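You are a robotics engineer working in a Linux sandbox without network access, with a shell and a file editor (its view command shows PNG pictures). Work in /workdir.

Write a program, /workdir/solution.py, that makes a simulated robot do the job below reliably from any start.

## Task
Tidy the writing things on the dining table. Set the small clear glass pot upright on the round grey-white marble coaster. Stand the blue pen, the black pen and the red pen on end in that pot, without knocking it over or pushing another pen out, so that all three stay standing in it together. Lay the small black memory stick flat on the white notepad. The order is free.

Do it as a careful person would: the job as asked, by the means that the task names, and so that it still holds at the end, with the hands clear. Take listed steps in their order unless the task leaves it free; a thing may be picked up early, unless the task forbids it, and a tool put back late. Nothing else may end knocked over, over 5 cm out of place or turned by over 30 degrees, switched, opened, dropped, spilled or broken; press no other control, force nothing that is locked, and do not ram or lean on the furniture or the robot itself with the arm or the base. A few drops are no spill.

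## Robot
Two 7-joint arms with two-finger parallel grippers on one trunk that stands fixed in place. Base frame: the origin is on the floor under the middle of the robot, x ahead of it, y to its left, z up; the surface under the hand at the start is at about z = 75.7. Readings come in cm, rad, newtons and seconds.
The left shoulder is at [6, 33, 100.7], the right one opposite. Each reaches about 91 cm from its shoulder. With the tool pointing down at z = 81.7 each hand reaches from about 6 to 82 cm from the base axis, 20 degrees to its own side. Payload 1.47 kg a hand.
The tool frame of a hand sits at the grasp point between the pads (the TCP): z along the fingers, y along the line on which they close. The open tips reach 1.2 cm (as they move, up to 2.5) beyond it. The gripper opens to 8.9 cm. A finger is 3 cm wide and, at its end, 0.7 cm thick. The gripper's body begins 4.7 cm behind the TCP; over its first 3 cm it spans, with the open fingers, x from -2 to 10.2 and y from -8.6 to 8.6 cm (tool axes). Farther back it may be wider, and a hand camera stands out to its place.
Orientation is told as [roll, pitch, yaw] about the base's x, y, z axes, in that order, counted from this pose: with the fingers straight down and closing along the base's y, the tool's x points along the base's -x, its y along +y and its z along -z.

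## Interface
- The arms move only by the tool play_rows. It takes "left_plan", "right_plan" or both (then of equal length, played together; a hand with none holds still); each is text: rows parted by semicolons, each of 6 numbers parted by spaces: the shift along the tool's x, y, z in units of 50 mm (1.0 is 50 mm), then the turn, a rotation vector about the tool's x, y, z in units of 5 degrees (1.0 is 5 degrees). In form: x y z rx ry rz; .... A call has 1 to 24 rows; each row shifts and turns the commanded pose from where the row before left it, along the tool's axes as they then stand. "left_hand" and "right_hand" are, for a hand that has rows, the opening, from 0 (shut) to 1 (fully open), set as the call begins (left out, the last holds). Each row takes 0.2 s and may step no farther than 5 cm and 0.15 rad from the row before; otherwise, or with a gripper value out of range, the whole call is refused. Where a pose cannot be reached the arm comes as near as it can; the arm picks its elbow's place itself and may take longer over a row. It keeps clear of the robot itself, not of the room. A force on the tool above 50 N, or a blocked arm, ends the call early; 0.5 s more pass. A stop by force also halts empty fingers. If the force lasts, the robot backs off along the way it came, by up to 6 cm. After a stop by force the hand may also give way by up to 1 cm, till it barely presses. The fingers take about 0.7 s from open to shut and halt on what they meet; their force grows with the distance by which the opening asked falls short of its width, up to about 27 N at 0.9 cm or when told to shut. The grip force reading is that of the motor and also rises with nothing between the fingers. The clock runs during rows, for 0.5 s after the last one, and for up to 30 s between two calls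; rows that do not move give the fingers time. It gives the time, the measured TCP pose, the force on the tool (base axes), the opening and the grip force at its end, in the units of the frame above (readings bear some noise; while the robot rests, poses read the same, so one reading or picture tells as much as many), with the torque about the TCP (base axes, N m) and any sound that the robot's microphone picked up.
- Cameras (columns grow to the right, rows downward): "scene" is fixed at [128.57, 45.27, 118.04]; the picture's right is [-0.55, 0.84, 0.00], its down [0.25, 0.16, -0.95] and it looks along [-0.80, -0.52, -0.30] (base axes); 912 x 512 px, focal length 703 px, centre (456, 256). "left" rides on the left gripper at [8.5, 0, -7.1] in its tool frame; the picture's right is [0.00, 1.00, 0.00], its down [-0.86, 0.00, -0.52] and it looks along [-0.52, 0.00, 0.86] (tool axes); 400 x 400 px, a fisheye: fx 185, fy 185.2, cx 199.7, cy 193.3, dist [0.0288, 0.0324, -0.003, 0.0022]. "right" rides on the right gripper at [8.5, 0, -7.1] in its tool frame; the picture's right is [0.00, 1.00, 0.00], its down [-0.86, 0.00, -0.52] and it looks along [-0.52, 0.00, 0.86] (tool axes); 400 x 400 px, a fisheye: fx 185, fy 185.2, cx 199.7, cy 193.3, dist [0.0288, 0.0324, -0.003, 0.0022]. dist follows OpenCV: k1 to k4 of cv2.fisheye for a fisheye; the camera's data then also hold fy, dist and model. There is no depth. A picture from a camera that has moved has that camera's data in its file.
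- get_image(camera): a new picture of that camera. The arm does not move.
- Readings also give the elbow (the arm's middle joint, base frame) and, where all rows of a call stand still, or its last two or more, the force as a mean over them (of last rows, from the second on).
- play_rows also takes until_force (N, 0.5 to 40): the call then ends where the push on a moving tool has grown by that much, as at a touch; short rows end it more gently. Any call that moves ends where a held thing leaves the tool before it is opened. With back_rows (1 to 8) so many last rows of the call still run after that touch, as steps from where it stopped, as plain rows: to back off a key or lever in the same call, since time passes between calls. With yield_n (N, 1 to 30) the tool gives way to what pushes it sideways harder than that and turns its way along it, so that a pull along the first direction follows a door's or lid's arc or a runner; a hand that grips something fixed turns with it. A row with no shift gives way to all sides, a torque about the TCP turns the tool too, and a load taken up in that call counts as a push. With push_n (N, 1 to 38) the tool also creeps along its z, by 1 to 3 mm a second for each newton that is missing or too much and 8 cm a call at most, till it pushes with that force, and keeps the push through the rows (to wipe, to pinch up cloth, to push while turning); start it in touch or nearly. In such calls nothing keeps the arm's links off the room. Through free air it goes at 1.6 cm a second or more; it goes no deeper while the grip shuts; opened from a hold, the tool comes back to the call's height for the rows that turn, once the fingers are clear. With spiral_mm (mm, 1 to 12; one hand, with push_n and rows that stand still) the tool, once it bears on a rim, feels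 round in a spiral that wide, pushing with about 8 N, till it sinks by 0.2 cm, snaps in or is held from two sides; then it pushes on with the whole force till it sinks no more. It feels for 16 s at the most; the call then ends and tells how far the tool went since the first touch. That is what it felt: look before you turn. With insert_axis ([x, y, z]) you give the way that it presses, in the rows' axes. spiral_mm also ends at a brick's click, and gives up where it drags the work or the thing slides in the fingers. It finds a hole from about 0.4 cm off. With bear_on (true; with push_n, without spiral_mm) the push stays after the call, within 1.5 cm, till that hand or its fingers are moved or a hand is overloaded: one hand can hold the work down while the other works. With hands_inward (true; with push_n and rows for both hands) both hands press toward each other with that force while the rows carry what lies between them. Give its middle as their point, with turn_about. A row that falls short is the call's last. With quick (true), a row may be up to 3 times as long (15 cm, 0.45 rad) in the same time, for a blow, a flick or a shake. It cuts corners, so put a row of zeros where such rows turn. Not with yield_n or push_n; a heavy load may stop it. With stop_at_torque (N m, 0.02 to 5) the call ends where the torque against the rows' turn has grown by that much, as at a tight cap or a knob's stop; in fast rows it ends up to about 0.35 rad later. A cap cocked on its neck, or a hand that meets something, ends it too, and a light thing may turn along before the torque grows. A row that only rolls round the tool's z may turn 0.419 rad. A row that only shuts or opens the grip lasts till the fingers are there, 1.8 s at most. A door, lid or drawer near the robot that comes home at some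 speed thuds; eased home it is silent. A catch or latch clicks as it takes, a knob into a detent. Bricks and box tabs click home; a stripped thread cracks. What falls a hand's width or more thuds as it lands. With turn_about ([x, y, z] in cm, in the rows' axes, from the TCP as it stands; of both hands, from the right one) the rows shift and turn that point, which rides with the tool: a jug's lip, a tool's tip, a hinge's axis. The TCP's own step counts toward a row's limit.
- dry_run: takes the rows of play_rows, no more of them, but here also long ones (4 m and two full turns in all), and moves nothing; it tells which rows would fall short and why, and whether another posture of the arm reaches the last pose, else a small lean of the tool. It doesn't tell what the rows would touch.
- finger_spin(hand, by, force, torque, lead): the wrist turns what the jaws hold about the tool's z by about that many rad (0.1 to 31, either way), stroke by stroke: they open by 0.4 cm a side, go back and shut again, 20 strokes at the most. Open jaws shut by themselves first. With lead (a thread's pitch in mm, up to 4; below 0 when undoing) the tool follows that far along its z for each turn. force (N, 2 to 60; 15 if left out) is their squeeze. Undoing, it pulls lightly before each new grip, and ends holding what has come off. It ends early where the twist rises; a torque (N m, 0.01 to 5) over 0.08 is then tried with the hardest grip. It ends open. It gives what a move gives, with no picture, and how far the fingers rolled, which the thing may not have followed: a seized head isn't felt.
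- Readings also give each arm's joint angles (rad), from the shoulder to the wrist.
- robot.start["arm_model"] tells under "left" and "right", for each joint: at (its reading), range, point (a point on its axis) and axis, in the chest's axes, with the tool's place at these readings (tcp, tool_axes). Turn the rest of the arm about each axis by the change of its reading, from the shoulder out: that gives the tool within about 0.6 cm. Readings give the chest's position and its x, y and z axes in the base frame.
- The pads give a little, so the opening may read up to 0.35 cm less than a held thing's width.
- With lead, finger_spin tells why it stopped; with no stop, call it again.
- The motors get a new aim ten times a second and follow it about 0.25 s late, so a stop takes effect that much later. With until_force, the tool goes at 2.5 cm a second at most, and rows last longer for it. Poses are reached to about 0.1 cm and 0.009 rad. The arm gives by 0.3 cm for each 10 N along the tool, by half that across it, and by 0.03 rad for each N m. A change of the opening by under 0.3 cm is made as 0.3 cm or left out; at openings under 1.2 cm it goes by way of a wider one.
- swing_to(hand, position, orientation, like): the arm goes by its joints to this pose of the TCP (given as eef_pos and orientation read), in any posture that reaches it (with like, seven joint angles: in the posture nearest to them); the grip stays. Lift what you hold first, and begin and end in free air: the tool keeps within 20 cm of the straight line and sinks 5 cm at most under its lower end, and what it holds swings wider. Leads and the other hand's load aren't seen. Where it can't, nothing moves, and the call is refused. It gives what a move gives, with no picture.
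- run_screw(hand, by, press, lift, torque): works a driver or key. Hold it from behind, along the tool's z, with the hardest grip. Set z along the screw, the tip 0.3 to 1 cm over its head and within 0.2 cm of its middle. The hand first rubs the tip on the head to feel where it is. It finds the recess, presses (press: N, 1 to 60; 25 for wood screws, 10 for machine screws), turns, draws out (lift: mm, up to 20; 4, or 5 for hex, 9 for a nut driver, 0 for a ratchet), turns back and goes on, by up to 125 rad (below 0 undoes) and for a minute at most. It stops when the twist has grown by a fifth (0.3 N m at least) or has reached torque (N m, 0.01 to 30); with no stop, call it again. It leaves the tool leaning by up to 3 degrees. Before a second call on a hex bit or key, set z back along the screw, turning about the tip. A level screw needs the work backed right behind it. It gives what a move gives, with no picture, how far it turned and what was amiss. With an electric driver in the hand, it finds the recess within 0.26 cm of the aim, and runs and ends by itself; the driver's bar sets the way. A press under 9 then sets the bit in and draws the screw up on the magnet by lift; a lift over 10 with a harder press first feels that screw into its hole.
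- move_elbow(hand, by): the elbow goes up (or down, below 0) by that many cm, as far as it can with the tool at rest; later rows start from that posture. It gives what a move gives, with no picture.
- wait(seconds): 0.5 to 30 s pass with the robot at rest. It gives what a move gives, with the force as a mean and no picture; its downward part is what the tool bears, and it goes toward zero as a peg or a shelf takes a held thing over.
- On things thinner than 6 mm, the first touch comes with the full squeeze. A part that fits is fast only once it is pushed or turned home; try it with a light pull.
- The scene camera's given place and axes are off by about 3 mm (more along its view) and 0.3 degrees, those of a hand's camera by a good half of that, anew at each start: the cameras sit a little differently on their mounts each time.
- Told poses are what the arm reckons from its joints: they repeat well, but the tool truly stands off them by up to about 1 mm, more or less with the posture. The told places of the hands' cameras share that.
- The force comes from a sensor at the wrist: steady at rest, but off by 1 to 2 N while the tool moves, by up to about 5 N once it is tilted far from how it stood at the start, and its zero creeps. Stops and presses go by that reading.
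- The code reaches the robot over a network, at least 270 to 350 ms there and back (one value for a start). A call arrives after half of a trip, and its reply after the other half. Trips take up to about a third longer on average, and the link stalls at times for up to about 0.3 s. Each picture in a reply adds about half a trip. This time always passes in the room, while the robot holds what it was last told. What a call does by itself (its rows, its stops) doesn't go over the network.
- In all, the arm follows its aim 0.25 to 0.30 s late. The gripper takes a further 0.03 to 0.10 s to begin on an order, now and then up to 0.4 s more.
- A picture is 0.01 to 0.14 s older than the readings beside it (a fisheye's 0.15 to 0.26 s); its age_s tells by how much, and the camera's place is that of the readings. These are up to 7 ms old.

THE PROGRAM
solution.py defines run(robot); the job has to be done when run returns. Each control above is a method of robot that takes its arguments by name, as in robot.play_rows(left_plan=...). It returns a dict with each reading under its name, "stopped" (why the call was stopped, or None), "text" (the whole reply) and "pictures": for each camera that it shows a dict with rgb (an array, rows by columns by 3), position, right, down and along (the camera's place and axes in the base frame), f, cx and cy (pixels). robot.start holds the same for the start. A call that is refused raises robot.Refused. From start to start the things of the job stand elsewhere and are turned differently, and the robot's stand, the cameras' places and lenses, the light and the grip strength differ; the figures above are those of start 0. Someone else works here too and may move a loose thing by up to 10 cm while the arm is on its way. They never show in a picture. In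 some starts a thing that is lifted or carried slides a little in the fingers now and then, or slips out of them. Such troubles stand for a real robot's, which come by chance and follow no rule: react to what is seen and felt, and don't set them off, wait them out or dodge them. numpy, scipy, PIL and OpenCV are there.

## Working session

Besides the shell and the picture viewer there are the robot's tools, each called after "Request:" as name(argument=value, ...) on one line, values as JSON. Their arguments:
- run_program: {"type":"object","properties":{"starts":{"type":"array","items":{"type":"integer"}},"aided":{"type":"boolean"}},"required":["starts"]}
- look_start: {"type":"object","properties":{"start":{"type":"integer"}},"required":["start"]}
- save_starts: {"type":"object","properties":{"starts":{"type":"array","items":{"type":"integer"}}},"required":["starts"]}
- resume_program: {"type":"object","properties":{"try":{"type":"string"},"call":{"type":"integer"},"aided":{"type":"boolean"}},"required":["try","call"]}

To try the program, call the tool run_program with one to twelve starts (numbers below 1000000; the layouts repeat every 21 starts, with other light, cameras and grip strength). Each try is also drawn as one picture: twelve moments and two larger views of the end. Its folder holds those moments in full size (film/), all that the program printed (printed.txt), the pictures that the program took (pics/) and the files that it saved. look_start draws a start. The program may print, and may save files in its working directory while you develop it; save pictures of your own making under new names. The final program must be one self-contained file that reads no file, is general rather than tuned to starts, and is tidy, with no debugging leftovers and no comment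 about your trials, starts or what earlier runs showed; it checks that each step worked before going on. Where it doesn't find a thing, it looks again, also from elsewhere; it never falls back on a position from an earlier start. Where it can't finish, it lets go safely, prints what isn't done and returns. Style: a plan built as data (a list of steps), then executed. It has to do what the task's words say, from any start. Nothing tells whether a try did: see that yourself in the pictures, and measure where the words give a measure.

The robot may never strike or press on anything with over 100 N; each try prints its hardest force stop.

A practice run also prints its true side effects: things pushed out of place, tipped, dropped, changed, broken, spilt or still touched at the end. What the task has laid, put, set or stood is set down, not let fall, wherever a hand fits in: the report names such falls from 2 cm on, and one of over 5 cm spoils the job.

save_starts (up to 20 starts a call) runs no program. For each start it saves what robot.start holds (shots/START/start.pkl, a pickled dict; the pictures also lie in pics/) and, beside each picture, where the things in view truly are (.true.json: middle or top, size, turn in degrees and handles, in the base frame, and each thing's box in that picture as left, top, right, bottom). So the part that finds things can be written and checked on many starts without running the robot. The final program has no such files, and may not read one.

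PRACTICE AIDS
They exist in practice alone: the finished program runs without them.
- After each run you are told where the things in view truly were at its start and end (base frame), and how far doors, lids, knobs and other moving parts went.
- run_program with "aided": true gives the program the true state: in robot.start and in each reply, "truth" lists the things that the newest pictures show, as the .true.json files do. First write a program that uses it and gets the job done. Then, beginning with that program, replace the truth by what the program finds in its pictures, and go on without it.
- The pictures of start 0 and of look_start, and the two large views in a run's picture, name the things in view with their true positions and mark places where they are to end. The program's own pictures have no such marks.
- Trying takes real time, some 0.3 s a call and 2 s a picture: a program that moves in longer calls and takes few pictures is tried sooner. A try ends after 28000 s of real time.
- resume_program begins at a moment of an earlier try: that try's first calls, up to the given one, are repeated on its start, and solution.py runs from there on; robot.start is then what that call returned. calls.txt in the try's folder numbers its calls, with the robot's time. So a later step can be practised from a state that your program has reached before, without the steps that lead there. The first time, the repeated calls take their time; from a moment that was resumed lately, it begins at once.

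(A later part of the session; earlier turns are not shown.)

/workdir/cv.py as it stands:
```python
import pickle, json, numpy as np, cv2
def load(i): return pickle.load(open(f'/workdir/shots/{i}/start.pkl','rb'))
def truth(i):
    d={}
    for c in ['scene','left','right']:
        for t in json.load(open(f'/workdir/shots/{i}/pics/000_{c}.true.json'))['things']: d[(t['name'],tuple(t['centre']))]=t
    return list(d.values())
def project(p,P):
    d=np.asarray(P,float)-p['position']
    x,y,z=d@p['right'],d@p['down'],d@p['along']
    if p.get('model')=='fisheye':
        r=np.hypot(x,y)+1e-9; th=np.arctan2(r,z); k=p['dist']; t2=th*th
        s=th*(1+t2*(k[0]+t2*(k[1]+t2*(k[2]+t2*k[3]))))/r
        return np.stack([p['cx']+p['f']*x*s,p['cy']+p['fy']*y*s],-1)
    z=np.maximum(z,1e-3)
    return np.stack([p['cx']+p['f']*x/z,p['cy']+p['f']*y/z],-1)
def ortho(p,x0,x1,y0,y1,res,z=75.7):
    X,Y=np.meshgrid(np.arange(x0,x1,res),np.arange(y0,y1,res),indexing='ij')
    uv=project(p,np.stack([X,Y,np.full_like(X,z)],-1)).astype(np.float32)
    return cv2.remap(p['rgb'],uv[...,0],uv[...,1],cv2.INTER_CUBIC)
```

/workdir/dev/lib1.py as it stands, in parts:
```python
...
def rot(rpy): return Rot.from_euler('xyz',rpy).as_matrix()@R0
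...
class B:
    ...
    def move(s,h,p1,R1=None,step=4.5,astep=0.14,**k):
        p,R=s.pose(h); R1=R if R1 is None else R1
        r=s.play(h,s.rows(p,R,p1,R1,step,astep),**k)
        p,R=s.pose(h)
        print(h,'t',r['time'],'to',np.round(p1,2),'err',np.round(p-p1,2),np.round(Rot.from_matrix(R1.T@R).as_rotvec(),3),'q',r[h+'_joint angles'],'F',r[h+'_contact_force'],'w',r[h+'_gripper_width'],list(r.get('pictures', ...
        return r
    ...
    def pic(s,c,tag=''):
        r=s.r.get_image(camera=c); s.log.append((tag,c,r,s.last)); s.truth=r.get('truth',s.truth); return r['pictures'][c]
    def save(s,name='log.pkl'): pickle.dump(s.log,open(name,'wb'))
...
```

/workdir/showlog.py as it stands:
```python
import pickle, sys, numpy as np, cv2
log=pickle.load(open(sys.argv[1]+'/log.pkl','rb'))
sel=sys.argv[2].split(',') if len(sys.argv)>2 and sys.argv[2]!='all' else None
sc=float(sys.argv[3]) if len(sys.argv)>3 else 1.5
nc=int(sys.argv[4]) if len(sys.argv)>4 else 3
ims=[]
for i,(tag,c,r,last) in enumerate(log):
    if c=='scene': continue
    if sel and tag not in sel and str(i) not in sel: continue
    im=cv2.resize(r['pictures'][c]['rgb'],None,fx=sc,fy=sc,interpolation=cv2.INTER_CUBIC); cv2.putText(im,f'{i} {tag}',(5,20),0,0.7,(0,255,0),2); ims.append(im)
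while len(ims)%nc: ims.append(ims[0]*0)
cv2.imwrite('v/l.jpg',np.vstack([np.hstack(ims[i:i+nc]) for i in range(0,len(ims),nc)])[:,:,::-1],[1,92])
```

```bash
cd /workdir; cat runs/005_start0/printed.txt | cut -c1-260 | sed "s/('pen', \[52.9, -36.1, 76.2\], -63.0, 0, \[75.7, 76.8\]), //; s/('pen', \[47.3, -10.7, 76.2\], 98.0, 0, \[75.7, 76.8\]), //; s/('pen', \[46.9, 3.8, 76.2\], 30.0, 0, \[75.7, 76.8\]), //" | head -90; python3 showlog.py runs/005_start0 stick_pre,stick_near,stick_grip,stick_over,pot_pre,pot_at,pot_up,pot_over,pot_done,pot_top,pen_grip 1.1 4
```

```text
swing left dt 4.6 dq [-0.83  0.89  0.42 -0.59  0.15 -0.27  3.29] qerr [ 0.01  0.   -0.01 -0.    0.01  0.   -0.  ] perr [ 0.01 -0.04 -0.04] None w 8.88
grip 0.125 t 7.2 1.08 0.0 [0.0, -0.1, 0.2]
swing left dt 3.6 dq [-0.01 -0.    0.01  0.   -0.   -0.    1.58] qerr [ 0.02  0.   -0.02  0.    0.01 -0.   -0.01] perr [ 0.01 -0.03  0.03] None w 1.08
swing left dt 4.4 dq [-0.37 -0.99  0.02  0.95 -0.01  0.04 -2.49] qerr [ 0.01  0.   -0.   -0.   -0.    0.    0.01] perr [-0.04 -0.05 -0.01] None w 1.08
swing right dt 4.9 dq [-0.68  1.5   0.46 -0.81 -0.27 -1.09  3.31] qerr [ 0.01 -0.   -0.02  0.01  0.02 -0.01 -0.01] perr [-0.03  0.01 -0.  ] None w 8.88
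grip 0.8 t 21.5 7.08 0.0 [-1.2, 0.2, -0.7]
right t 23.8 to [81.08  0.51 80.2 ] err [-0.02 -0.1  -0.15] [-0.002 -0.002 -0.   ] q [0.476, 1.218, -0.019, 0.82, -0.485, 0.618, 0.855] F [-1.4, 0.1, -1.1] w 7.08 []
STOP stopped in row 6 (right hand): the force on the tool changed by as much as was asked; the commanded pose now lies on the row's line, as far along as the tool got
right t 26.8 to [81.08  0.51 77.7 ] err [0.07 0.09 0.36] [ 0.001  0.002 -0.002] q [0.482, 1.274, -0.03, 0.773, -0.483, 0.607, 0.862] F [-1.3, 0.0, -0.1] w 7.08 []
right t 27.9 to [81.15  0.6  78.51] err [-0.03 -0.01 -0.07] [ 0.001  0.002 -0.001] q [0.48, 1.262, -0.028, 0.784, -0.483, 0.607, 0.862] F [-1.2, 0.2, -0.9] w 7.08 []
grip 0 t 30.1 5.47 27.5 [-1.2, 0.2, -0.8]
    [('yog', [45.4, 27.7, 79.1], 9.0, 0, [75.7, 82.5]), ('mem', [81.2, 0.4, 76.2], -94.0, 0, [75.7, 76
right t 32.9 to [81.15  0.6  82.06] err [ 0.05 -0.01  0.01] [0. 0. 0.] q [0.478, 1.194, -0.016, 0.81, -0.473, 0.649, 0.836] F [-1.3, 0.1, -0.9] w 5.47 []
    [('yog', [45.4, 27.7, 79.1], 9.0, 0, [75.7, 82.5]), ('mem', [81.3, 0.3, 79.8], -94.0, 0, [79.3, 80
right t 37.0 to [ 70.75 -32.2   82.06] err [-0.21 -0.01  0.  ] [-0.005 -0.004  0.007] q [-0.021, 0.548, -0.04, 2.005, -0.607, -0.024, 0.623] F [-1.3, -0.2, -0.7] w 5.47 []
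    [('yog', [45.4, 27.7, 79.1], 9.0, 0, [75.7, 82.5]), ('mem', [70.5, -32.5, 79.8], -95.0, 0, [79.3, 
STOP stopped in row 9 (right hand): the force on the tool changed by as much as was asked; the commanded pose now lies on the row's line, as far along as the tool got
right t 40.4 to [ 70.75 -32.2   78.56] err [0.07 0.1  0.67] [ 0.003 -0.    -0.002] q [0.038, 0.625, -0.108, 1.981, -0.606, -0.086, 0.648] F [-1.2, 0.2, -0.4] w 5.47 []
    [('yog', [45.4, 27.7, 79.1], 9.0, 0, [75.7, 82.5]), ('mem', [70.8, -32.4, 77.0], -95.0, 0, [76.5, 
grip 0.75 t 41.8 6.68 0.2 [-1.1, 0.2, -0.9]
right t 43.4 to [ 70.72 -32.14  91.27] err [0.01 0.02 0.  ] [-0.002  0.    -0.   ] q [-0.216, 0.365, 0.215, 2.0, -0.461, 0.194, 0.445] F [-1.1, 0.1, -0.9] w 6.68 []
    [('yog', [45.4, 27.7, 79.1], 9.0, 0, [75.7, 82.5]), ('mem', [70.8, -32.4, 77.0], -94.0, 0, [76.5, 
swing right dt 3.0 dq [ 0.3  -0.83 -0.21  0.25  0.46  1.17 -0.36] qerr [-0.01 -0.    0.01  0.    0.   -0.   -0.  ] perr [-0.02  0.02 -0.01] None w 6.68
swing left dt 1.7 dq [ 0.18  0.3   0.    0.14  0.   -0.45 -0.16] qerr [-0.07  0.    0.07 -0.    0.01  0.01 -0.01] perr [ 0.   -0.07 -0.05] None w 1.08
grip 1 t 49.9 8.88 0.0 [-0.2, -0.1, -0.1]
left t 52.6 to [45.4 27.7 80.6] err [-0.09  0.05  0.05] [-0.023 -0.01   0.006] q [0.058, 0.059, 0.068, 2.492, 0.026, 0.607, -0.251] F [0.3, -0.7, -1.4] w 8.68 []
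grip 0 t 55.0 0.0 21.8 [0.0, 0.0, 0.0]
    [('yog', [46.3, 18.5, 78.5], 14.0, 91, [75.6, 81.5]), ('mem', [70.8, -32.4, 77.0], -94.0, 0, [76.5
left t 56.3 to [45.4 27.7 83.6] err [-0.02 -0.12 -0.03] [0. 0. 0.] q [0.066, -0.019, 0.072, 2.484, 0.002, 0.679, -0.213] F [0.1, -0.1, -0.2] w 0.0 []
    [('yog', [46.3, 18.5, 78.5], 14.0, 91, [75.6, 81.5]), ('mem', [70.8, -32.4, 77.0], -94.0, 0, [76.5
left t 60.7 to [67.8  2.5 83.6] err [0.04 0.01 0.13] [ 0.002 -0.002  0.   ] q [0.408, 0.941, 0.094, 1.009, -0.084, 1.201, 0.145] F [0.0, -0.4, 0.1] w 0.0 []
    [('yog', [46.3, 18.5, 78.5], 14.0, 91, [75.6, 81.5]), ('mem', [70.8, -32.4, 77.0], -94.0, 0, [76.5
left t 63.6 to [67.8  2.5 81.1] err [0.01 0.02 0.01] [-0.     0.002 -0.   ] q [0.407, 0.963, 0.094, 1.042, -0.086, 1.14, 0.147] F [-0.1, -0.2, 0.3] w 0.0 []
    [('yog', [46.3, 18.5, 78.5], 14.0, 91, [75.6, 81.5]), ('mem', [70.8, -32.4, 77.0], -94.0, 0, [76.5
grip 1 t 65.3 8.88 0.0 [-0.1, -0.2, 0.2]
left t 67.3 to [67.8  2.5 91.1] err [ 0.07  0.02 -0.07] [0. 0. 0.] q [0.414, 0.908, 0.096, 0.857, -0.079, 1.381, 0.14] F [-0.1, 0.1, 0.2] w 8.88 []
    [('yog', [46.3, 18.5, 78.5], 14.0, 91, [75.6, 81.5]), ('mem', [70.8, -32.4, 77.0], -94.0, 0, [76.5
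left t 70.0 to [59.81  5.41 91.1 ] err [ 0.01 -0.08  0.  ] [0. 0. 0.] q [0.386, 0.508, 0.115, 1.518, -0.061, 1.121, 0.164] F [-0.1, 0.0, 0.2] w 8.88 []
swing right dt 2.0 dq [-0.15 -0.18 -0.01  0.12 -0.    0.06 -0.16] qerr [ 0. -0. -0.  0. -0.  0.  0.] perr [-0.04  0.03  0.03] None w 6.68
swing left dt 2.9 dq [ 0.45 -0.4  -0.11  0.68 -0.41 -0.3   1.52] qerr [-0.02  0.    0.02  0.   -0.   -0.   -0.  ] perr [ 0.02 -0.08  0.03] None w 8.88
grip 0.32 t 77.2 2.88 0.0 [0.0, -0.1, 0.0]
left t 79.2 to [42.71  1.38 80.08] err [ 0.07 -0.   -0.02] [ 0.001  0.    -0.002] q [0.812, 0.288, -0.007, 2.236, -0.602, 0.62, 1.826] F [0.0, -0.3, 0.1] w 2.88 []
STOP stopped in row 5 (left hand): the force on the tool changed by as much as was asked; the commanded pose now lies on the row's line, as far along as the tool got
left t 81.3 to [42.71  1.38 78.08] err [-0.08  0.1   0.44] [ 0.001 -0.     0.002] q [0.817, 0.321, -0.016, 2.241, -0.628, 0.585, 1.854] F [-0.2, 0.0, 0.8] w 2.88 []
left t 82.4 to [42.63  1.48 78.6 ] err [0.03 0.01 0.01] [-0.003 -0.002  0.002] q [0.817, 0.318, -0.016, 2.241, -0.628, 0.585, 1.854] F [0.3, -0.1, 0.2] w 2.88 []
touch dz [-0.08254995  0.09762541 -0.06407099]
grip 0 t 84.4 1.12 26.8 [0.2, -0.1, 0.2]
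    [('yog', [46.3, 18.5, 78.5], 14.0, 91, [75.6, 81.5]), ('pen', [46.8, 3.8, 76.3], 30.0, 1, [75.7, 76.8]), ('mem', [70.8, -32.4, 77.0], -94.0, 0, [76.5
left t 86.5 to [42.71  1.38 82.58] err [ 0.02 -0.04 -0.02] [ 0.002 -0.     0.   ] q [0.805, 0.23, 0.01, 2.231, -0.56, 0.677, 1.777] F [0.1, -0.2, 0.1] w 1.12 []
    [('yog', [46.3, 18.5, 78.5], 14.0, 91, [75.6, 81.5]), ('pen', [46.9, 3.7, 80.2], 30.0, 1, [79.7, 80.8]), ('mem', [70.8, -32.4, 77.0], -94.0, 0, [76.5
left t 88.2 to [42.71  1.38 98.58] err [-0.17 -0.06  0.04] [ 0.004 -0.    -0.006] q [0.798, -0.017, 0.059, 2.047, -0.389, 1.079, 1.566] F [0.2, 0.2, -0.4] w 1.12 []
swing left dt 6.2 dq [-0.44 -0.62 -0.06  0.72 -1.11 -0.78 -3.01] qerr [ 0.01 -0.   -0.    0.    0.01  0.01 -0.01] perr [-0.02 -0.04  0.02] None w 1.12
    [('yog', [46.3, 18.5, 78.5], 14.0, 91, [75.6, 81.5]), ('pen', [46.4, 18.4, 96.5], 179.0, 78, [90.5, 102.5]), ('mem', [70.8, -32.4, 77.0], -94.0, 0, [
left t 97.3 to [45.38 18.41 95.68] err [0.04 0.02 0.01] [0. 0. 0.] q [0.368, -0.464, 0.014, 2.758, -1.929, 0.346, -0.979] F [0.5, -0.1, 0.1] w 1.08 []
    [('yog', [46.3, 18.5, 78.5], 14.0, 91, [75.6, 81.5]), ('pen', [46.7, 18.4, 90.5], 179.0, 78, [84.5, 96.4]), ('mem', [70.8, -32.4, 77.0], -94.0, 0, [7
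left t 100.2 to [45.08 18.41 89.68] err [ 0.01 -0.05  0.  ] [ 0.002 -0.001  0.001] q [0.449, -0.291, 0.002, 2.772, -2.206, 0.48, -0.628] F [0.2, -0.3, 0.1] w 1.12 []
    [('yog', [46.9, 18.7, 78.5], 7.0, 91, [74.4, 82.6]), ('pen', [45.6, 18.3, 84.8], -180.0, 68, [79.0, 90.5]), ('mem', [70.8, -32.4, 77.0], -94.0, 0, [7
left t 102.4 to [45.08 18.41 87.98] err [ 0.   -0.    0.04] [-0.002  0.002  0.   ] q [0.463, -0.234, 0.0, 2.772, -2.265, 0.522, -0.548] F [0.2, 0.0, 0.1] w 1.12 []
    [('yog', [47.4, 18.8, 78.5], 4.0, 90, [74.5, 82.6]), ('pen', [45.6, 18.4, 83.1], 180.0, 68, [77.3, 88.8]), ('mem', [70.8, -32.4, 77.0], -94.0, 0, [76
grip 0.28 t 104.4 2.52 0.0 [0.2, -0.1, 0.1]
    [('yog', [47.3, 18.8, 78.5], 4.0, 90, [74.5, 82.6]), ('pen', [37.0, 17.1, 76.2], 175.0, 90, [75.7, 76.8]), ('mem', [70.8, -32.4, 77.0], -94.0, 0, [76
left t 107.3 to [40.85 18.42 93.69] err [-0.06  0.   -0.06] [0. 0. 0.] q [0.396, -0.604, 0.077, 2.913, -1.859, 0.38, -0.967] F [0.4, -0.3, 0.0] w 2.52 []
left t 108.8 to [ 40.85  18.42 102.69] err [-0.02  0.07  0.06] [ 0.     0.001 -0.001] q [0.463, -0.862, 0.016, 2.901, -1.218, 0.421, -1.677] F [-0.1, -0.2, -0.2] w 2.52 []
    [('yog', [47.3, 18.8, 78.5], 4.0, 90, [74.5, 82.6]), ('pen', [37.0, 17.1, 76.2], 175.0, 90, [75.7, 76.8]), ('mem', [70.8, -32.4, 77.0], -94.0, 0, [76
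swing left dt 2.7 dq [-0.18  0.32 -0.02 -0.27  1.27  0.46  1.41] qerr [-0.  0.  0. -0. -0.  0.  0.] perr [-0.01 -0.08 -0.02] None w 2.52
    [('yog', [47.3, 18.8, 78.5], 4.0, 90, [74.5, 82.6]), ('pen', [37.0, 17.1, 76.2], 175.0, 90, [75.7, 76.8]), ('mem', [70.8, -32.4, 77.0], -94.0, 0, [76
swing left dt 2.4 dq [-0.36 -0.11  0.   -0.26 -0.05  0.54  0.2 ] qerr [ 0.   -0.   -0.01  0.    0.    0.   -0.  ] perr [-0.02  0.04  0.04] None w 2.52
swing right dt 2.8 dq [ 0.41  0.69 -0.   -0.11  0.24 -0.6  -1.46] qerr [-0.04  0.    0.04 -0.   -0.    0.01 -0.  ] perr [0.02 0.02 0.04] None w 6.68
grip 0.32 t 118.3 2.8 0.1 [0.5, -0.1, 0.8]
right t 120.3 to [ 47.91 -15.01  79.94] err [ 0.   -0.02 -0.06] [ 0.001  0.002 -0.002] q [0.291, 0.223, 0.063, 2.318, 0.293, 0.588, -1.602] F [0.4, -0.1, 0.7] w 2.8 []
STOP stopped in row 5 (right hand): the force on the tool changed by as much as was asked; the commanded pose now lies on the row's line, as far along as the tool got
right t 122.4 to [ 47.91 -15.01  77.94] err [ 0.01 -0.05  0.48] [-0.001  0.    -0.   ] q [0.288, 0.26, 0.068, 2.321, 0.304, 0.548, -1.616] F [0.2, -0.2, 1.4] w 2.8 []
right t 123.5 to [ 47.92 -15.06  78.5 ] err [-0.02  0.02  0.06] [ 0.    -0.006 -0.   ] q [0.295, 0.255, 0.065, 2.325, 0.291, 0.545, -1.6] F [0.4, 0.0, 0.4] w 2.8 []
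touch dz [ 0.0143605  -0.05065107 -0.02294742]
grip 0 t 125.5 1.12 27.2 [0.4, 0.0, 0.6]
    [('yog', [47.3, 18.8, 78.5], 4.0, 90, [74.5, 82.6]), ('pen', [37.0, 17.1, 76.2], 175.0, 90, [75.7, 76.8]), ('pen', [47.4, -10.6, 76.3], 97.0, 1, [75.7, 76.8]), ('mem', [70.8, -32.4, 77.0], -94.0, 0, [76
right t 127.8 to [ 47.91 -15.01  82.44] err [-0.07 -0.   -0.12] [0. 0. 0.] q [0.293, 0.161, 0.059, 2.316, 0.264, 0.642, -1.567] F [0.3, 0.0, 0.4] w 1.12 []
    [('yog', [47.3, 18.8, 78.5], 4.0, 90, [74.5, 82.6]), ('pen', [37.0, 17.1, 76.2], 175.0, 90, [75.7, 76.8]), ('pen', [47.3, -10.6, 80.1], 97.0, 1, [79.5, 80.6]), ('mem', [70.8, -32.4, 77.0], -94.0, 0, [76
right t 129.5 to [ 47.91 -15.01  98.44] err [ 0.02 -0.03 -0.03] [-0.001 -0.003  0.002] q [0.278, -0.084, 0.051, 2.1, 0.19, 1.098, -1.464] F [0.5, 0.0, 0.0] w 1.12 []
swing right dt 3.6 dq [ 0.91  0.41 -0.05 -0.25 -1.63 -0.05  0.39] qerr [-0.03 -0.    0.04  0.   -0.01  0.01  0.  ] perr [0.   0.07 0.03] None w 1.08
    [('yog', [47.3, 18.8, 78.5], 4.0, 90, [74.5, 82.6]), ('pen', [37.0, 17.1, 76.2], 175.0, 90, [75.7, 76.8]), ('pen', [46.5, 17.1, 96.2], 179.0, 78, [90.3, 102.2]), ('mem', [70.8, -32.4, 77.0], -94.0, 0, [
right t 136.0 to [45.34 17.23 95.23] err [-0.03 -0.11  0.  ] [-0.     0.002  0.   ] q [1.154, 0.415, 0.03, 1.874, -1.522, 1.037, -0.942] F [-2.4, 0.6, -2.0] w 1.08 []
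    [('yog', [47.3, 18.8, 78.5], 4.0, 90, [74.5, 82.6]), ('pen', [37.0, 17.1, 76.2], 175.0, 90, [75.7, 76.8]), ('pen', [46.7, 16.9, 90.2], 179.0, 78, [84.2, 96.2]), ('mem', [70.8, -32.4, 77.0], -94.0, 0, [7
right t 138.9 to [45.04 17.23 89.23] err [ 0.05 -0.06  0.02] [ 0.001 -0.     0.   ] q [1.162, 0.527, 0.024, 1.873, -1.585, 1.038, -0.817] F [-2.6, 0.1, -0.5] w 1.12 []
    [('yog', [47.2, 19.0, 78.5], 28.0, 91, [74.8, 82.2]), ('pen', [37.0, 17.1, 76.2], 175.0, 90, [75.7, 76.8]), ('pen', [46.1, 16.9, 84.4], 179.0, 73, [78.5, 90.3]), ('mem', [70.8, -32.4, 77.0], -94.0, 0, [
STOP stopped in row 2 (right hand): the force on the tool changed by as much as was asked; the commanded pose now lies on the row's line, as far along as the tool got
right t 140.3 to [45.04 17.23 87.53] err [-0.01 -0.07  1.67] [-0.     0.002  0.   ] q [1.162, 0.527, 0.026, 1.874, -1.585, 1.038, -0.815] F [-2.2, 0.5, -2.0] w 1.12 []
    [('yog', [47.2, 19.0, 78.5], 28.0, 91, [74.8, 82.3]), ('pen', [37.0, 17.1, 76.2], 175.0, 90, [75.7, 76.8]), ('pen', [46.1, 16.9, 84.3], 179.0, 73, [78.4, 90.2]), ('mem', [70.8, -32.4, 77.0], -94.0, 0, [
grip 0.28 t 142.2 2.52 0.1 [-2.2, 0.6, -1.9]
    [('yog', [47.2, 19.0, 78.5], 28.0, 91, [74.8, 82.3]), ('pen', [34.8, 17.2, 76.2], -179.0, 90, [75.7, 76.8]), ('pen', [38.9, 12.9, 76.3], -162.0, 89, [75.7, 76.8]), ('mem', [70.8, -32.4, 77.0], -94.0, 0,
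```

View /workdir/v/l.jpg

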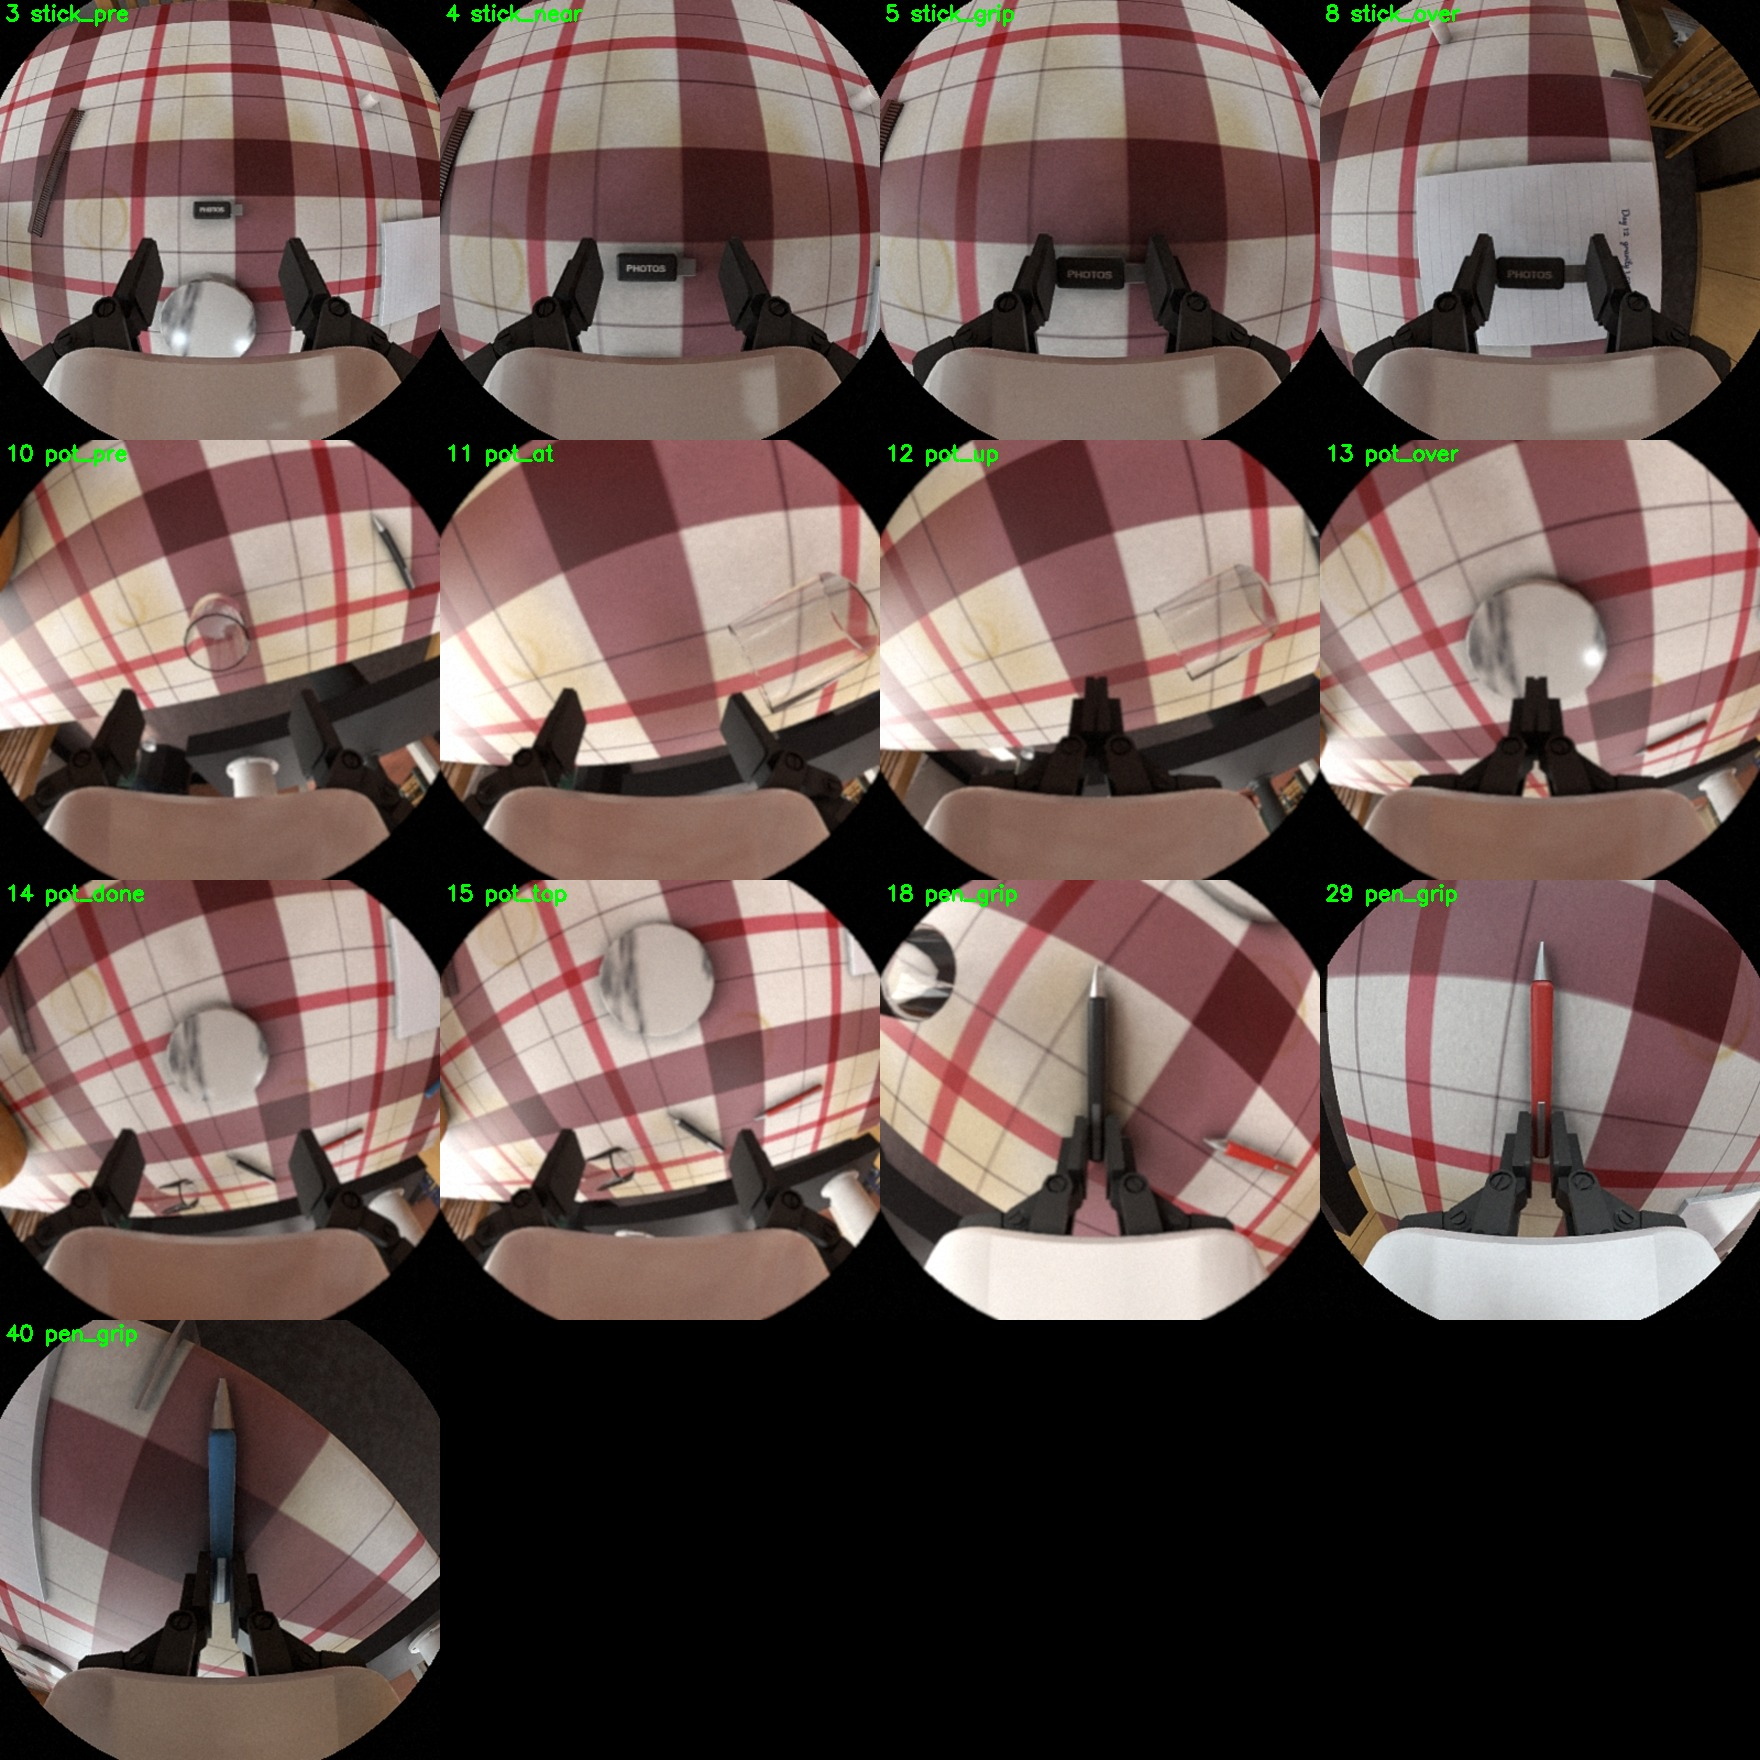

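```bash
cd /workdir; ls -la --time-style=full-iso runs/005_start0 runs/005_start0/film | cut -c30-; sed -n 22,40p runs/005_start0/calls.txt; python3 -c "
import pickle
log=pickle.load(open('runs/005_start0/log.pkl','rb'))
for tag,c,r,last in log[9:13]:
    print(tag,last['time'],[ (t['centre'],t['tilt']) for t in r['truth'] if 'yog' in t['name']],last['left_eef_pos'],last['left_orientation'],last['left_moment'],last['text'][-200:])
"
```

```text
4096 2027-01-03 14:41:08.532761703 +0000 .
4096 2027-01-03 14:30:31.592790307 +0000 ..
2604 1970-01-01 00:00:00.000000000 +0000 calls.txt
4096 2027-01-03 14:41:08.512761704 +0000 film
2267 1970-01-01 00:00:00.000000000 +0000 film.png
4606 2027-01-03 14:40:11.516764263 +0000 log.pkl
4096 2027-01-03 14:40:11.471269926 +0000 pics
1776 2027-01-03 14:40:09.084764372 +0000 printed.txt
8654 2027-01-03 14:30:31.597784030 +0000 solution.py



96 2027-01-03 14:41:08.512761704 +0000 .
96 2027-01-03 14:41:08.532761703 +0000 ..
14 1970-01-01 00:00:00.000000000 +0000 00_0s.png
95 1970-01-01 00:00:00.000000000 +0000 01_11s.png
95 1970-01-01 00:00:00.000000000 +0000 02_31s.png
46 1970-01-01 00:00:00.000000000 +0000 03_50s.png
33 1970-01-01 00:00:00.000000000 +0000 04_67s.png
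24 1970-01-01 00:00:00.000000000 +0000 05_87s.png
16 1970-01-01 00:00:00.000000000 +0000 06_102s.png
44 1970-01-01 00:00:00.000000000 +0000 07_118s.png
12 1970-01-01 00:00:00.000000000 +0000 08_134s.png
60 1970-01-01 00:00:00.000000000 +0000 09_151s.png
85 1970-01-01 00:00:00.000000000 +0000 10_173s.png
73 1970-01-01 00:00:00.000000000 +0000 11_190s.png
22 40.4 s play_rows
23 41.8 s play_rows
24 43.4 s play_rows
25 43.8 s get_image
26 46.4 s swing_to
27 48.1 s swing_to
28 49.9 s play_rows
29 50.3 s get_image
30 52.6 s play_rows
31 53.1 s get_image
32 55.0 s play_rows
33 56.3 s play_rows
34 56.8 s get_image
35 60.7 s play_rows
36 61.1 s get_image
37 63.6 s play_rows
38 65.3 s play_rows
39 67.3 s play_rows
40 67.7 s get_image
stick_done 43.4 [([45.4, 27.7, 79.1], 0)] [40.0, 34.94, 105.01] [-0.002, -0.002, -3.136] [0.01, 0.0, 0.01] right_elbow: [21.09, -35.19, 126.31]
right joints allow a turn about the tool's z of: [3.665, -4.014]
chest position: [0.0, 0.01, 100.7]
chest axes: [[1.0, 0.0, 0.0], [0.0, 1.0, 0.0], [0.0, 0.0, 1.0]]
pot_pre 49.9 [([45.4, 27.7, 79.1], 0)] [45.42, 27.68, 91.08] [0.0, -0.002, 2.793] [0.03, -0.05, 0.01] ]
right_elbow: [-2.5, -33.62, 129.19]
left joints allow a turn about the tool's z of: [2.793, -3.316]
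chest position: [0.0, 0.01, 100.7]
chest axes: [[1.0, 0.0, 0.0], [0.0, 1.0, 0.0], [0.0, 0.0, 1.0]]
pot_at 52.6 [([46.3, 18.5, 78.5], 91)] [45.31, 27.75, 80.65] [0.023, -0.012, 2.787] [0.12, 0.01, -0.01] elbow: [-2.61, -33.59, 129.2]
left joints allow a turn about the tool's z of: [2.793, -3.316]
chest position: [0.03, 0.01, 100.7]
chest axes: [[1.0, 0.0, -0.0003], [0.0, 1.0, 0.0], [0.0003, 0.0, 1.0]]
pot_up 56.3 [([46.3, 18.5, 78.5], 91)] [45.38, 27.58, 83.57] [0.0, -0.002, 2.793] [0.02, 0.01, -0.01] _elbow: [-2.48, -33.6, 129.2]
left joints allow a turn about the tool's z of: [2.793, -3.142]
chest position: [0.01, 0.01, 100.7]
chest axes: [[1.0, 0.0, -0.0001], [0.0, 1.0, 0.0], [0.0001, 0.0, 1.0]]
```

View /workdir/runs/005_start0/film.png

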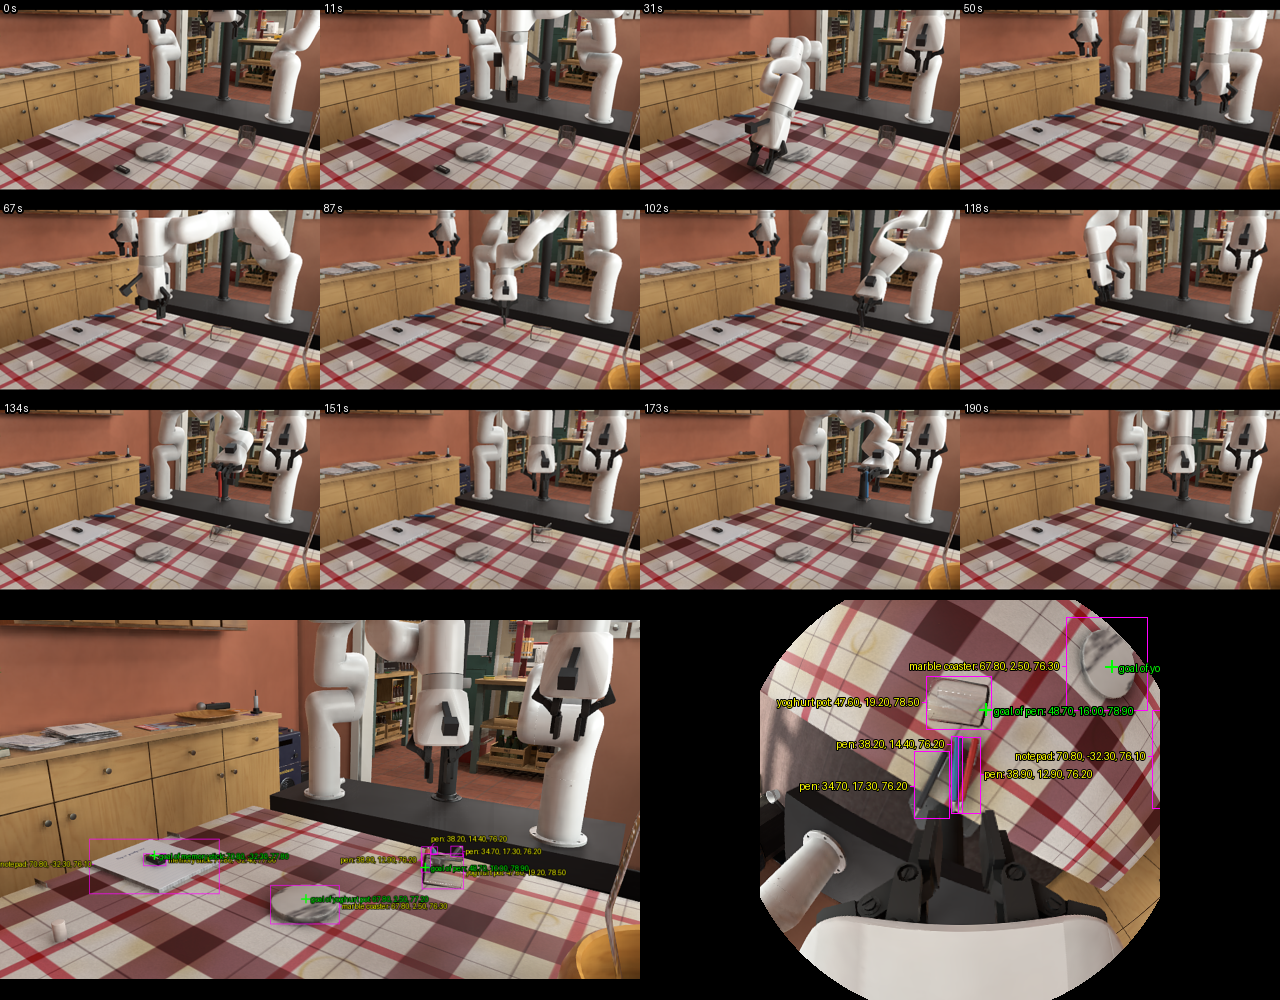

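```bash
cd /workdir; cat > dev/e3.py <<'E'
Z=np.array([0,0,1.])
def run(robot):
    b=B(robot); t0=time.time()
    b.last=robot.wait(seconds=0.5)
    for z in [89,87,85.5,84,83,82,80.6]:
        b.move('left',[45.4,27.7,z],step=2,until_force=2)
        print([(t['centre'],t['tilt']) for t in b.last['truth'] if 'yog' in t['name']], round(time.time()-t0,1))
    b.pic('left'); print(round(time.time()-t0,1))
    b.pic('scene'); print(round(time.time()-t0,1))
    b.pic('left'); print(round(time.time()-t0,1))
    b.save()
E
cat dev/lib1.py dev/e3.py > solution.py
```

```text
(no output)
```

Request:
resume_program(try="005_start0", call=29, aided=true)

```text
start 0: the program ran to its end; ended at 65 s after 11 calls; force stops 0; side effects: none; picture: runs/006_start0/film.png
truly, at the start (base frame, cm): yoghurt pot middle [45.4, 27.7, 79.1], turned 9.0 degrees; marble coaster middle [67.8, 2.5, 76.3], turned 70.0 degrees; pen middle [52.9, -36.1, 76.2], turned -63.0 degrees; pen middle [46.9, 3.8, 76.2], turned 30.0 degrees; pen middle [47.3, -10.7, 76.2], turned 98.0 degrees; memory stick middle [81.2, 0.5, 76.2], turned -93.0 degrees; notepad middle [70.8, -32.3, 76.1], turned 180.0 degrees
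truly, at the end (base frame, cm): yoghurt pot middle [44.1, 17.8, 79.1], turned 12.0 degrees; marble coaster middle [67.8, 2.5, 76.3], turned 70.0 degrees; pen middle [52.9, -36.1, 76.2], turned -63.0 degrees; pen middle [46.9, 3.8, 76.2], turned 30.0 degrees; pen middle [47.3, -10.7, 76.2], turned 98.0 degrees; memory stick middle [70.8, -32.4, 77.0], turned -94.0 degrees; notepad middle [70.8, -32.3, 76.1], turned 180.0 degrees; fruit bowl middle [74.7, 55.6, 94.0], turned -58.0 degrees
left t 53.7 to [45.4 27.7 89. ] err [0.01 0.01 0.02] [0. 0. 0.] q [0.065, -0.133, 0.068, 2.423, 0.012, 0.853, -0.225] F [-0.1, -0.3, 0.1] w 8.88 []
[([45.4, 27.7, 79.1], 0)] 5.5
left t 55.4 to [45.4 27.7 87. ] err [-0.02  0.   -0.04] [ 0.    -0.001  0.   ] q [0.065, -0.094, 0.068, 2.449, 0.009, 0.791, -0.222] F [0.1, -0.1, 0.3] w 8.88 []
[([44.1, 17.8, 79.1], 0)] 8.9
left t 57.0 to [45.4 27.7 85.5] err [0.02 0.01 0.02] [0. 0. 0.] q [0.065, -0.063, 0.068, 2.463, 0.005, 0.744, -0.22] F [0.0, -0.3, 0.1] w 8.88 []
[([44.1, 17.8, 79.1], 0)] 11.9
left t 58.5 to [45.4 27.7 84. ] err [-0.01 -0.05 -0.02] [-0.     0.001 -0.   ] q [0.066, -0.03, 0.07, 2.48, 0.003, 0.693, -0.216] F [0.0, -0.1, 0.3] w 8.88 []
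[([44.1, 17.8, 79.1], 0)] 15.0
left t 59.8 to [45.4 27.7 83. ] err [0.05 0.01 0.09] [0. 0. 0.] q [0.065, -0.007, 0.068, 2.485, 0.0, 0.663, -0.216] F [0.0, 0.0, 0.2] w 8.88 []
[([44.1, 17.8, 79.1], 0)] 17.6
left t 61.1 to [45.4 27.7 82. ] err [-0.01  0.01 -0.09] [0. 0. 0.] q [0.065, 0.021, 0.07, 2.496, -0.003, 0.627, -0.213] F [0.1, -0.2, 0.2] w 8.88 []
[([44.1, 17.8, 79.1], 0)] 20.2
left t 62.5 to [45.4 27.7 80.6] err [-0.06 -0.01  0.05] [ 0.    -0.001  0.   ] q [0.065, 0.054, 0.07, 2.505, -0.007, 0.586, -0.209] F [0.0, 0.1, 0.2] w 8.88 []
[([44.1, 17.8, 79.1], 0)] 23.2
24.7
26.4
27.9
```

```bash
cd /workdir; ls runs; cat runs/006*/printed.txt | cut -c1-250
```

```text
003_start0
004_start0
005_start0
006_start0
left t 53.7 to [45.4 27.7 89. ] err [0.01 0.01 0.02] [0. 0. 0.] q [0.065, -0.133, 0.068, 2.423, 0.012, 0.853, -0.225] F [-0.1, -0.3, 0.1] w 8.88 []
[([45.4, 27.7, 79.1], 0)] 5.5
left t 55.4 to [45.4 27.7 87. ] err [-0.02  0.   -0.04] [ 0.    -0.001  0.   ] q [0.065, -0.094, 0.068, 2.449, 0.009, 0.791, -0.222] F [0.1, -0.1, 0.3] w 8.88 []
[([44.1, 17.8, 79.1], 0)] 8.9
left t 57.0 to [45.4 27.7 85.5] err [0.02 0.01 0.02] [0. 0. 0.] q [0.065, -0.063, 0.068, 2.463, 0.005, 0.744, -0.22] F [0.0, -0.3, 0.1] w 8.88 []
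[([44.1, 17.8, 79.1], 0)] 11.9
left t 58.5 to [45.4 27.7 84. ] err [-0.01 -0.05 -0.02] [-0.     0.001 -0.   ] q [0.066, -0.03, 0.07, 2.48, 0.003, 0.693, -0.216] F [0.0, -0.1, 0.3] w 8.88 []
[([44.1, 17.8, 79.1], 0)] 15.0
left t 59.8 to [45.4 27.7 83. ] err [0.05 0.01 0.09] [0. 0. 0.] q [0.065, -0.007, 0.068, 2.485, 0.0, 0.663, -0.216] F [0.0, 0.0, 0.2] w 8.88 []
[([44.1, 17.8, 79.1], 0)] 17.6
left t 61.1 to [45.4 27.7 82. ] err [-0.01  0.01 -0.09] [0. 0. 0.] q [0.065, 0.021, 0.07, 2.496, -0.003, 0.627, -0.213] F [0.1, -0.2, 0.2] w 8.88 []
[([44.1, 17.8, 79.1], 0)] 20.2
left t 62.5 to [45.4 27.7 80.6] err [-0.06 -0.01  0.05] [ 0.    -0.001  0.   ] q [0.065, 0.054, 0.07, 2.505, -0.007, 0.586, -0.209] F [0.0, 0.1, 0.2] w 8.88 []
[([44.1, 17.8, 79.1], 0)] 23.2
24.7
26.4
27.9
```

```bash
cd /workdir; cat > por.py <<'E'
from dev.lib1 import *
import cv
log=pickle.load(open('runs/005_start0/log.pkl','rb'))
out=[]
for tag,c,r,last in log[:3]:
    pic=r['pictures'][c]; p=np.array(last['left_eef_pos']); R=rot(last['left_orientation'])
    ax=R[:,0] if tag=='side' else R[:,1]
    res=0.04
    A,Zz=np.meshgrid(np.arange(-12,12,res),np.arange(-32,5,res))
    P=p+A[...,None]*ax+Zz[...,None]*R[:,2]
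    uv=cv.project(pic,P).astype(np.float32); im=cv2.remap(pic['rgb'],uv[...,0],uv[...,1],cv2.INTER_CUBIC)
    im=(255*(im/255.)**0.6).astype(np.uint8)
    for a in range(-12,12,2):
        x=int((a+12)/res); cv2.line(im,(x,0),(x,2000),(0,255,0) if a==0 else (0,160,160),1); cv2.putText(im,str(a),(x,15),0,0.45,(0,0,255),1)
    for z in range(-32,5,2):
        y=int((z+32)/res); cv2.line(im,(0,y),(2000,y),(0,255,0) if z==0 else (0,160,160),1); cv2.putText(im,str(z),(0,y),0,0.45,(0,0,255),1)
    out.append(im)
cv2.imwrite('v/por.jpg',np.hstack(out)[:,:,::-1],[1,92])
E
python3 por.py
```

```text
(no output)
```

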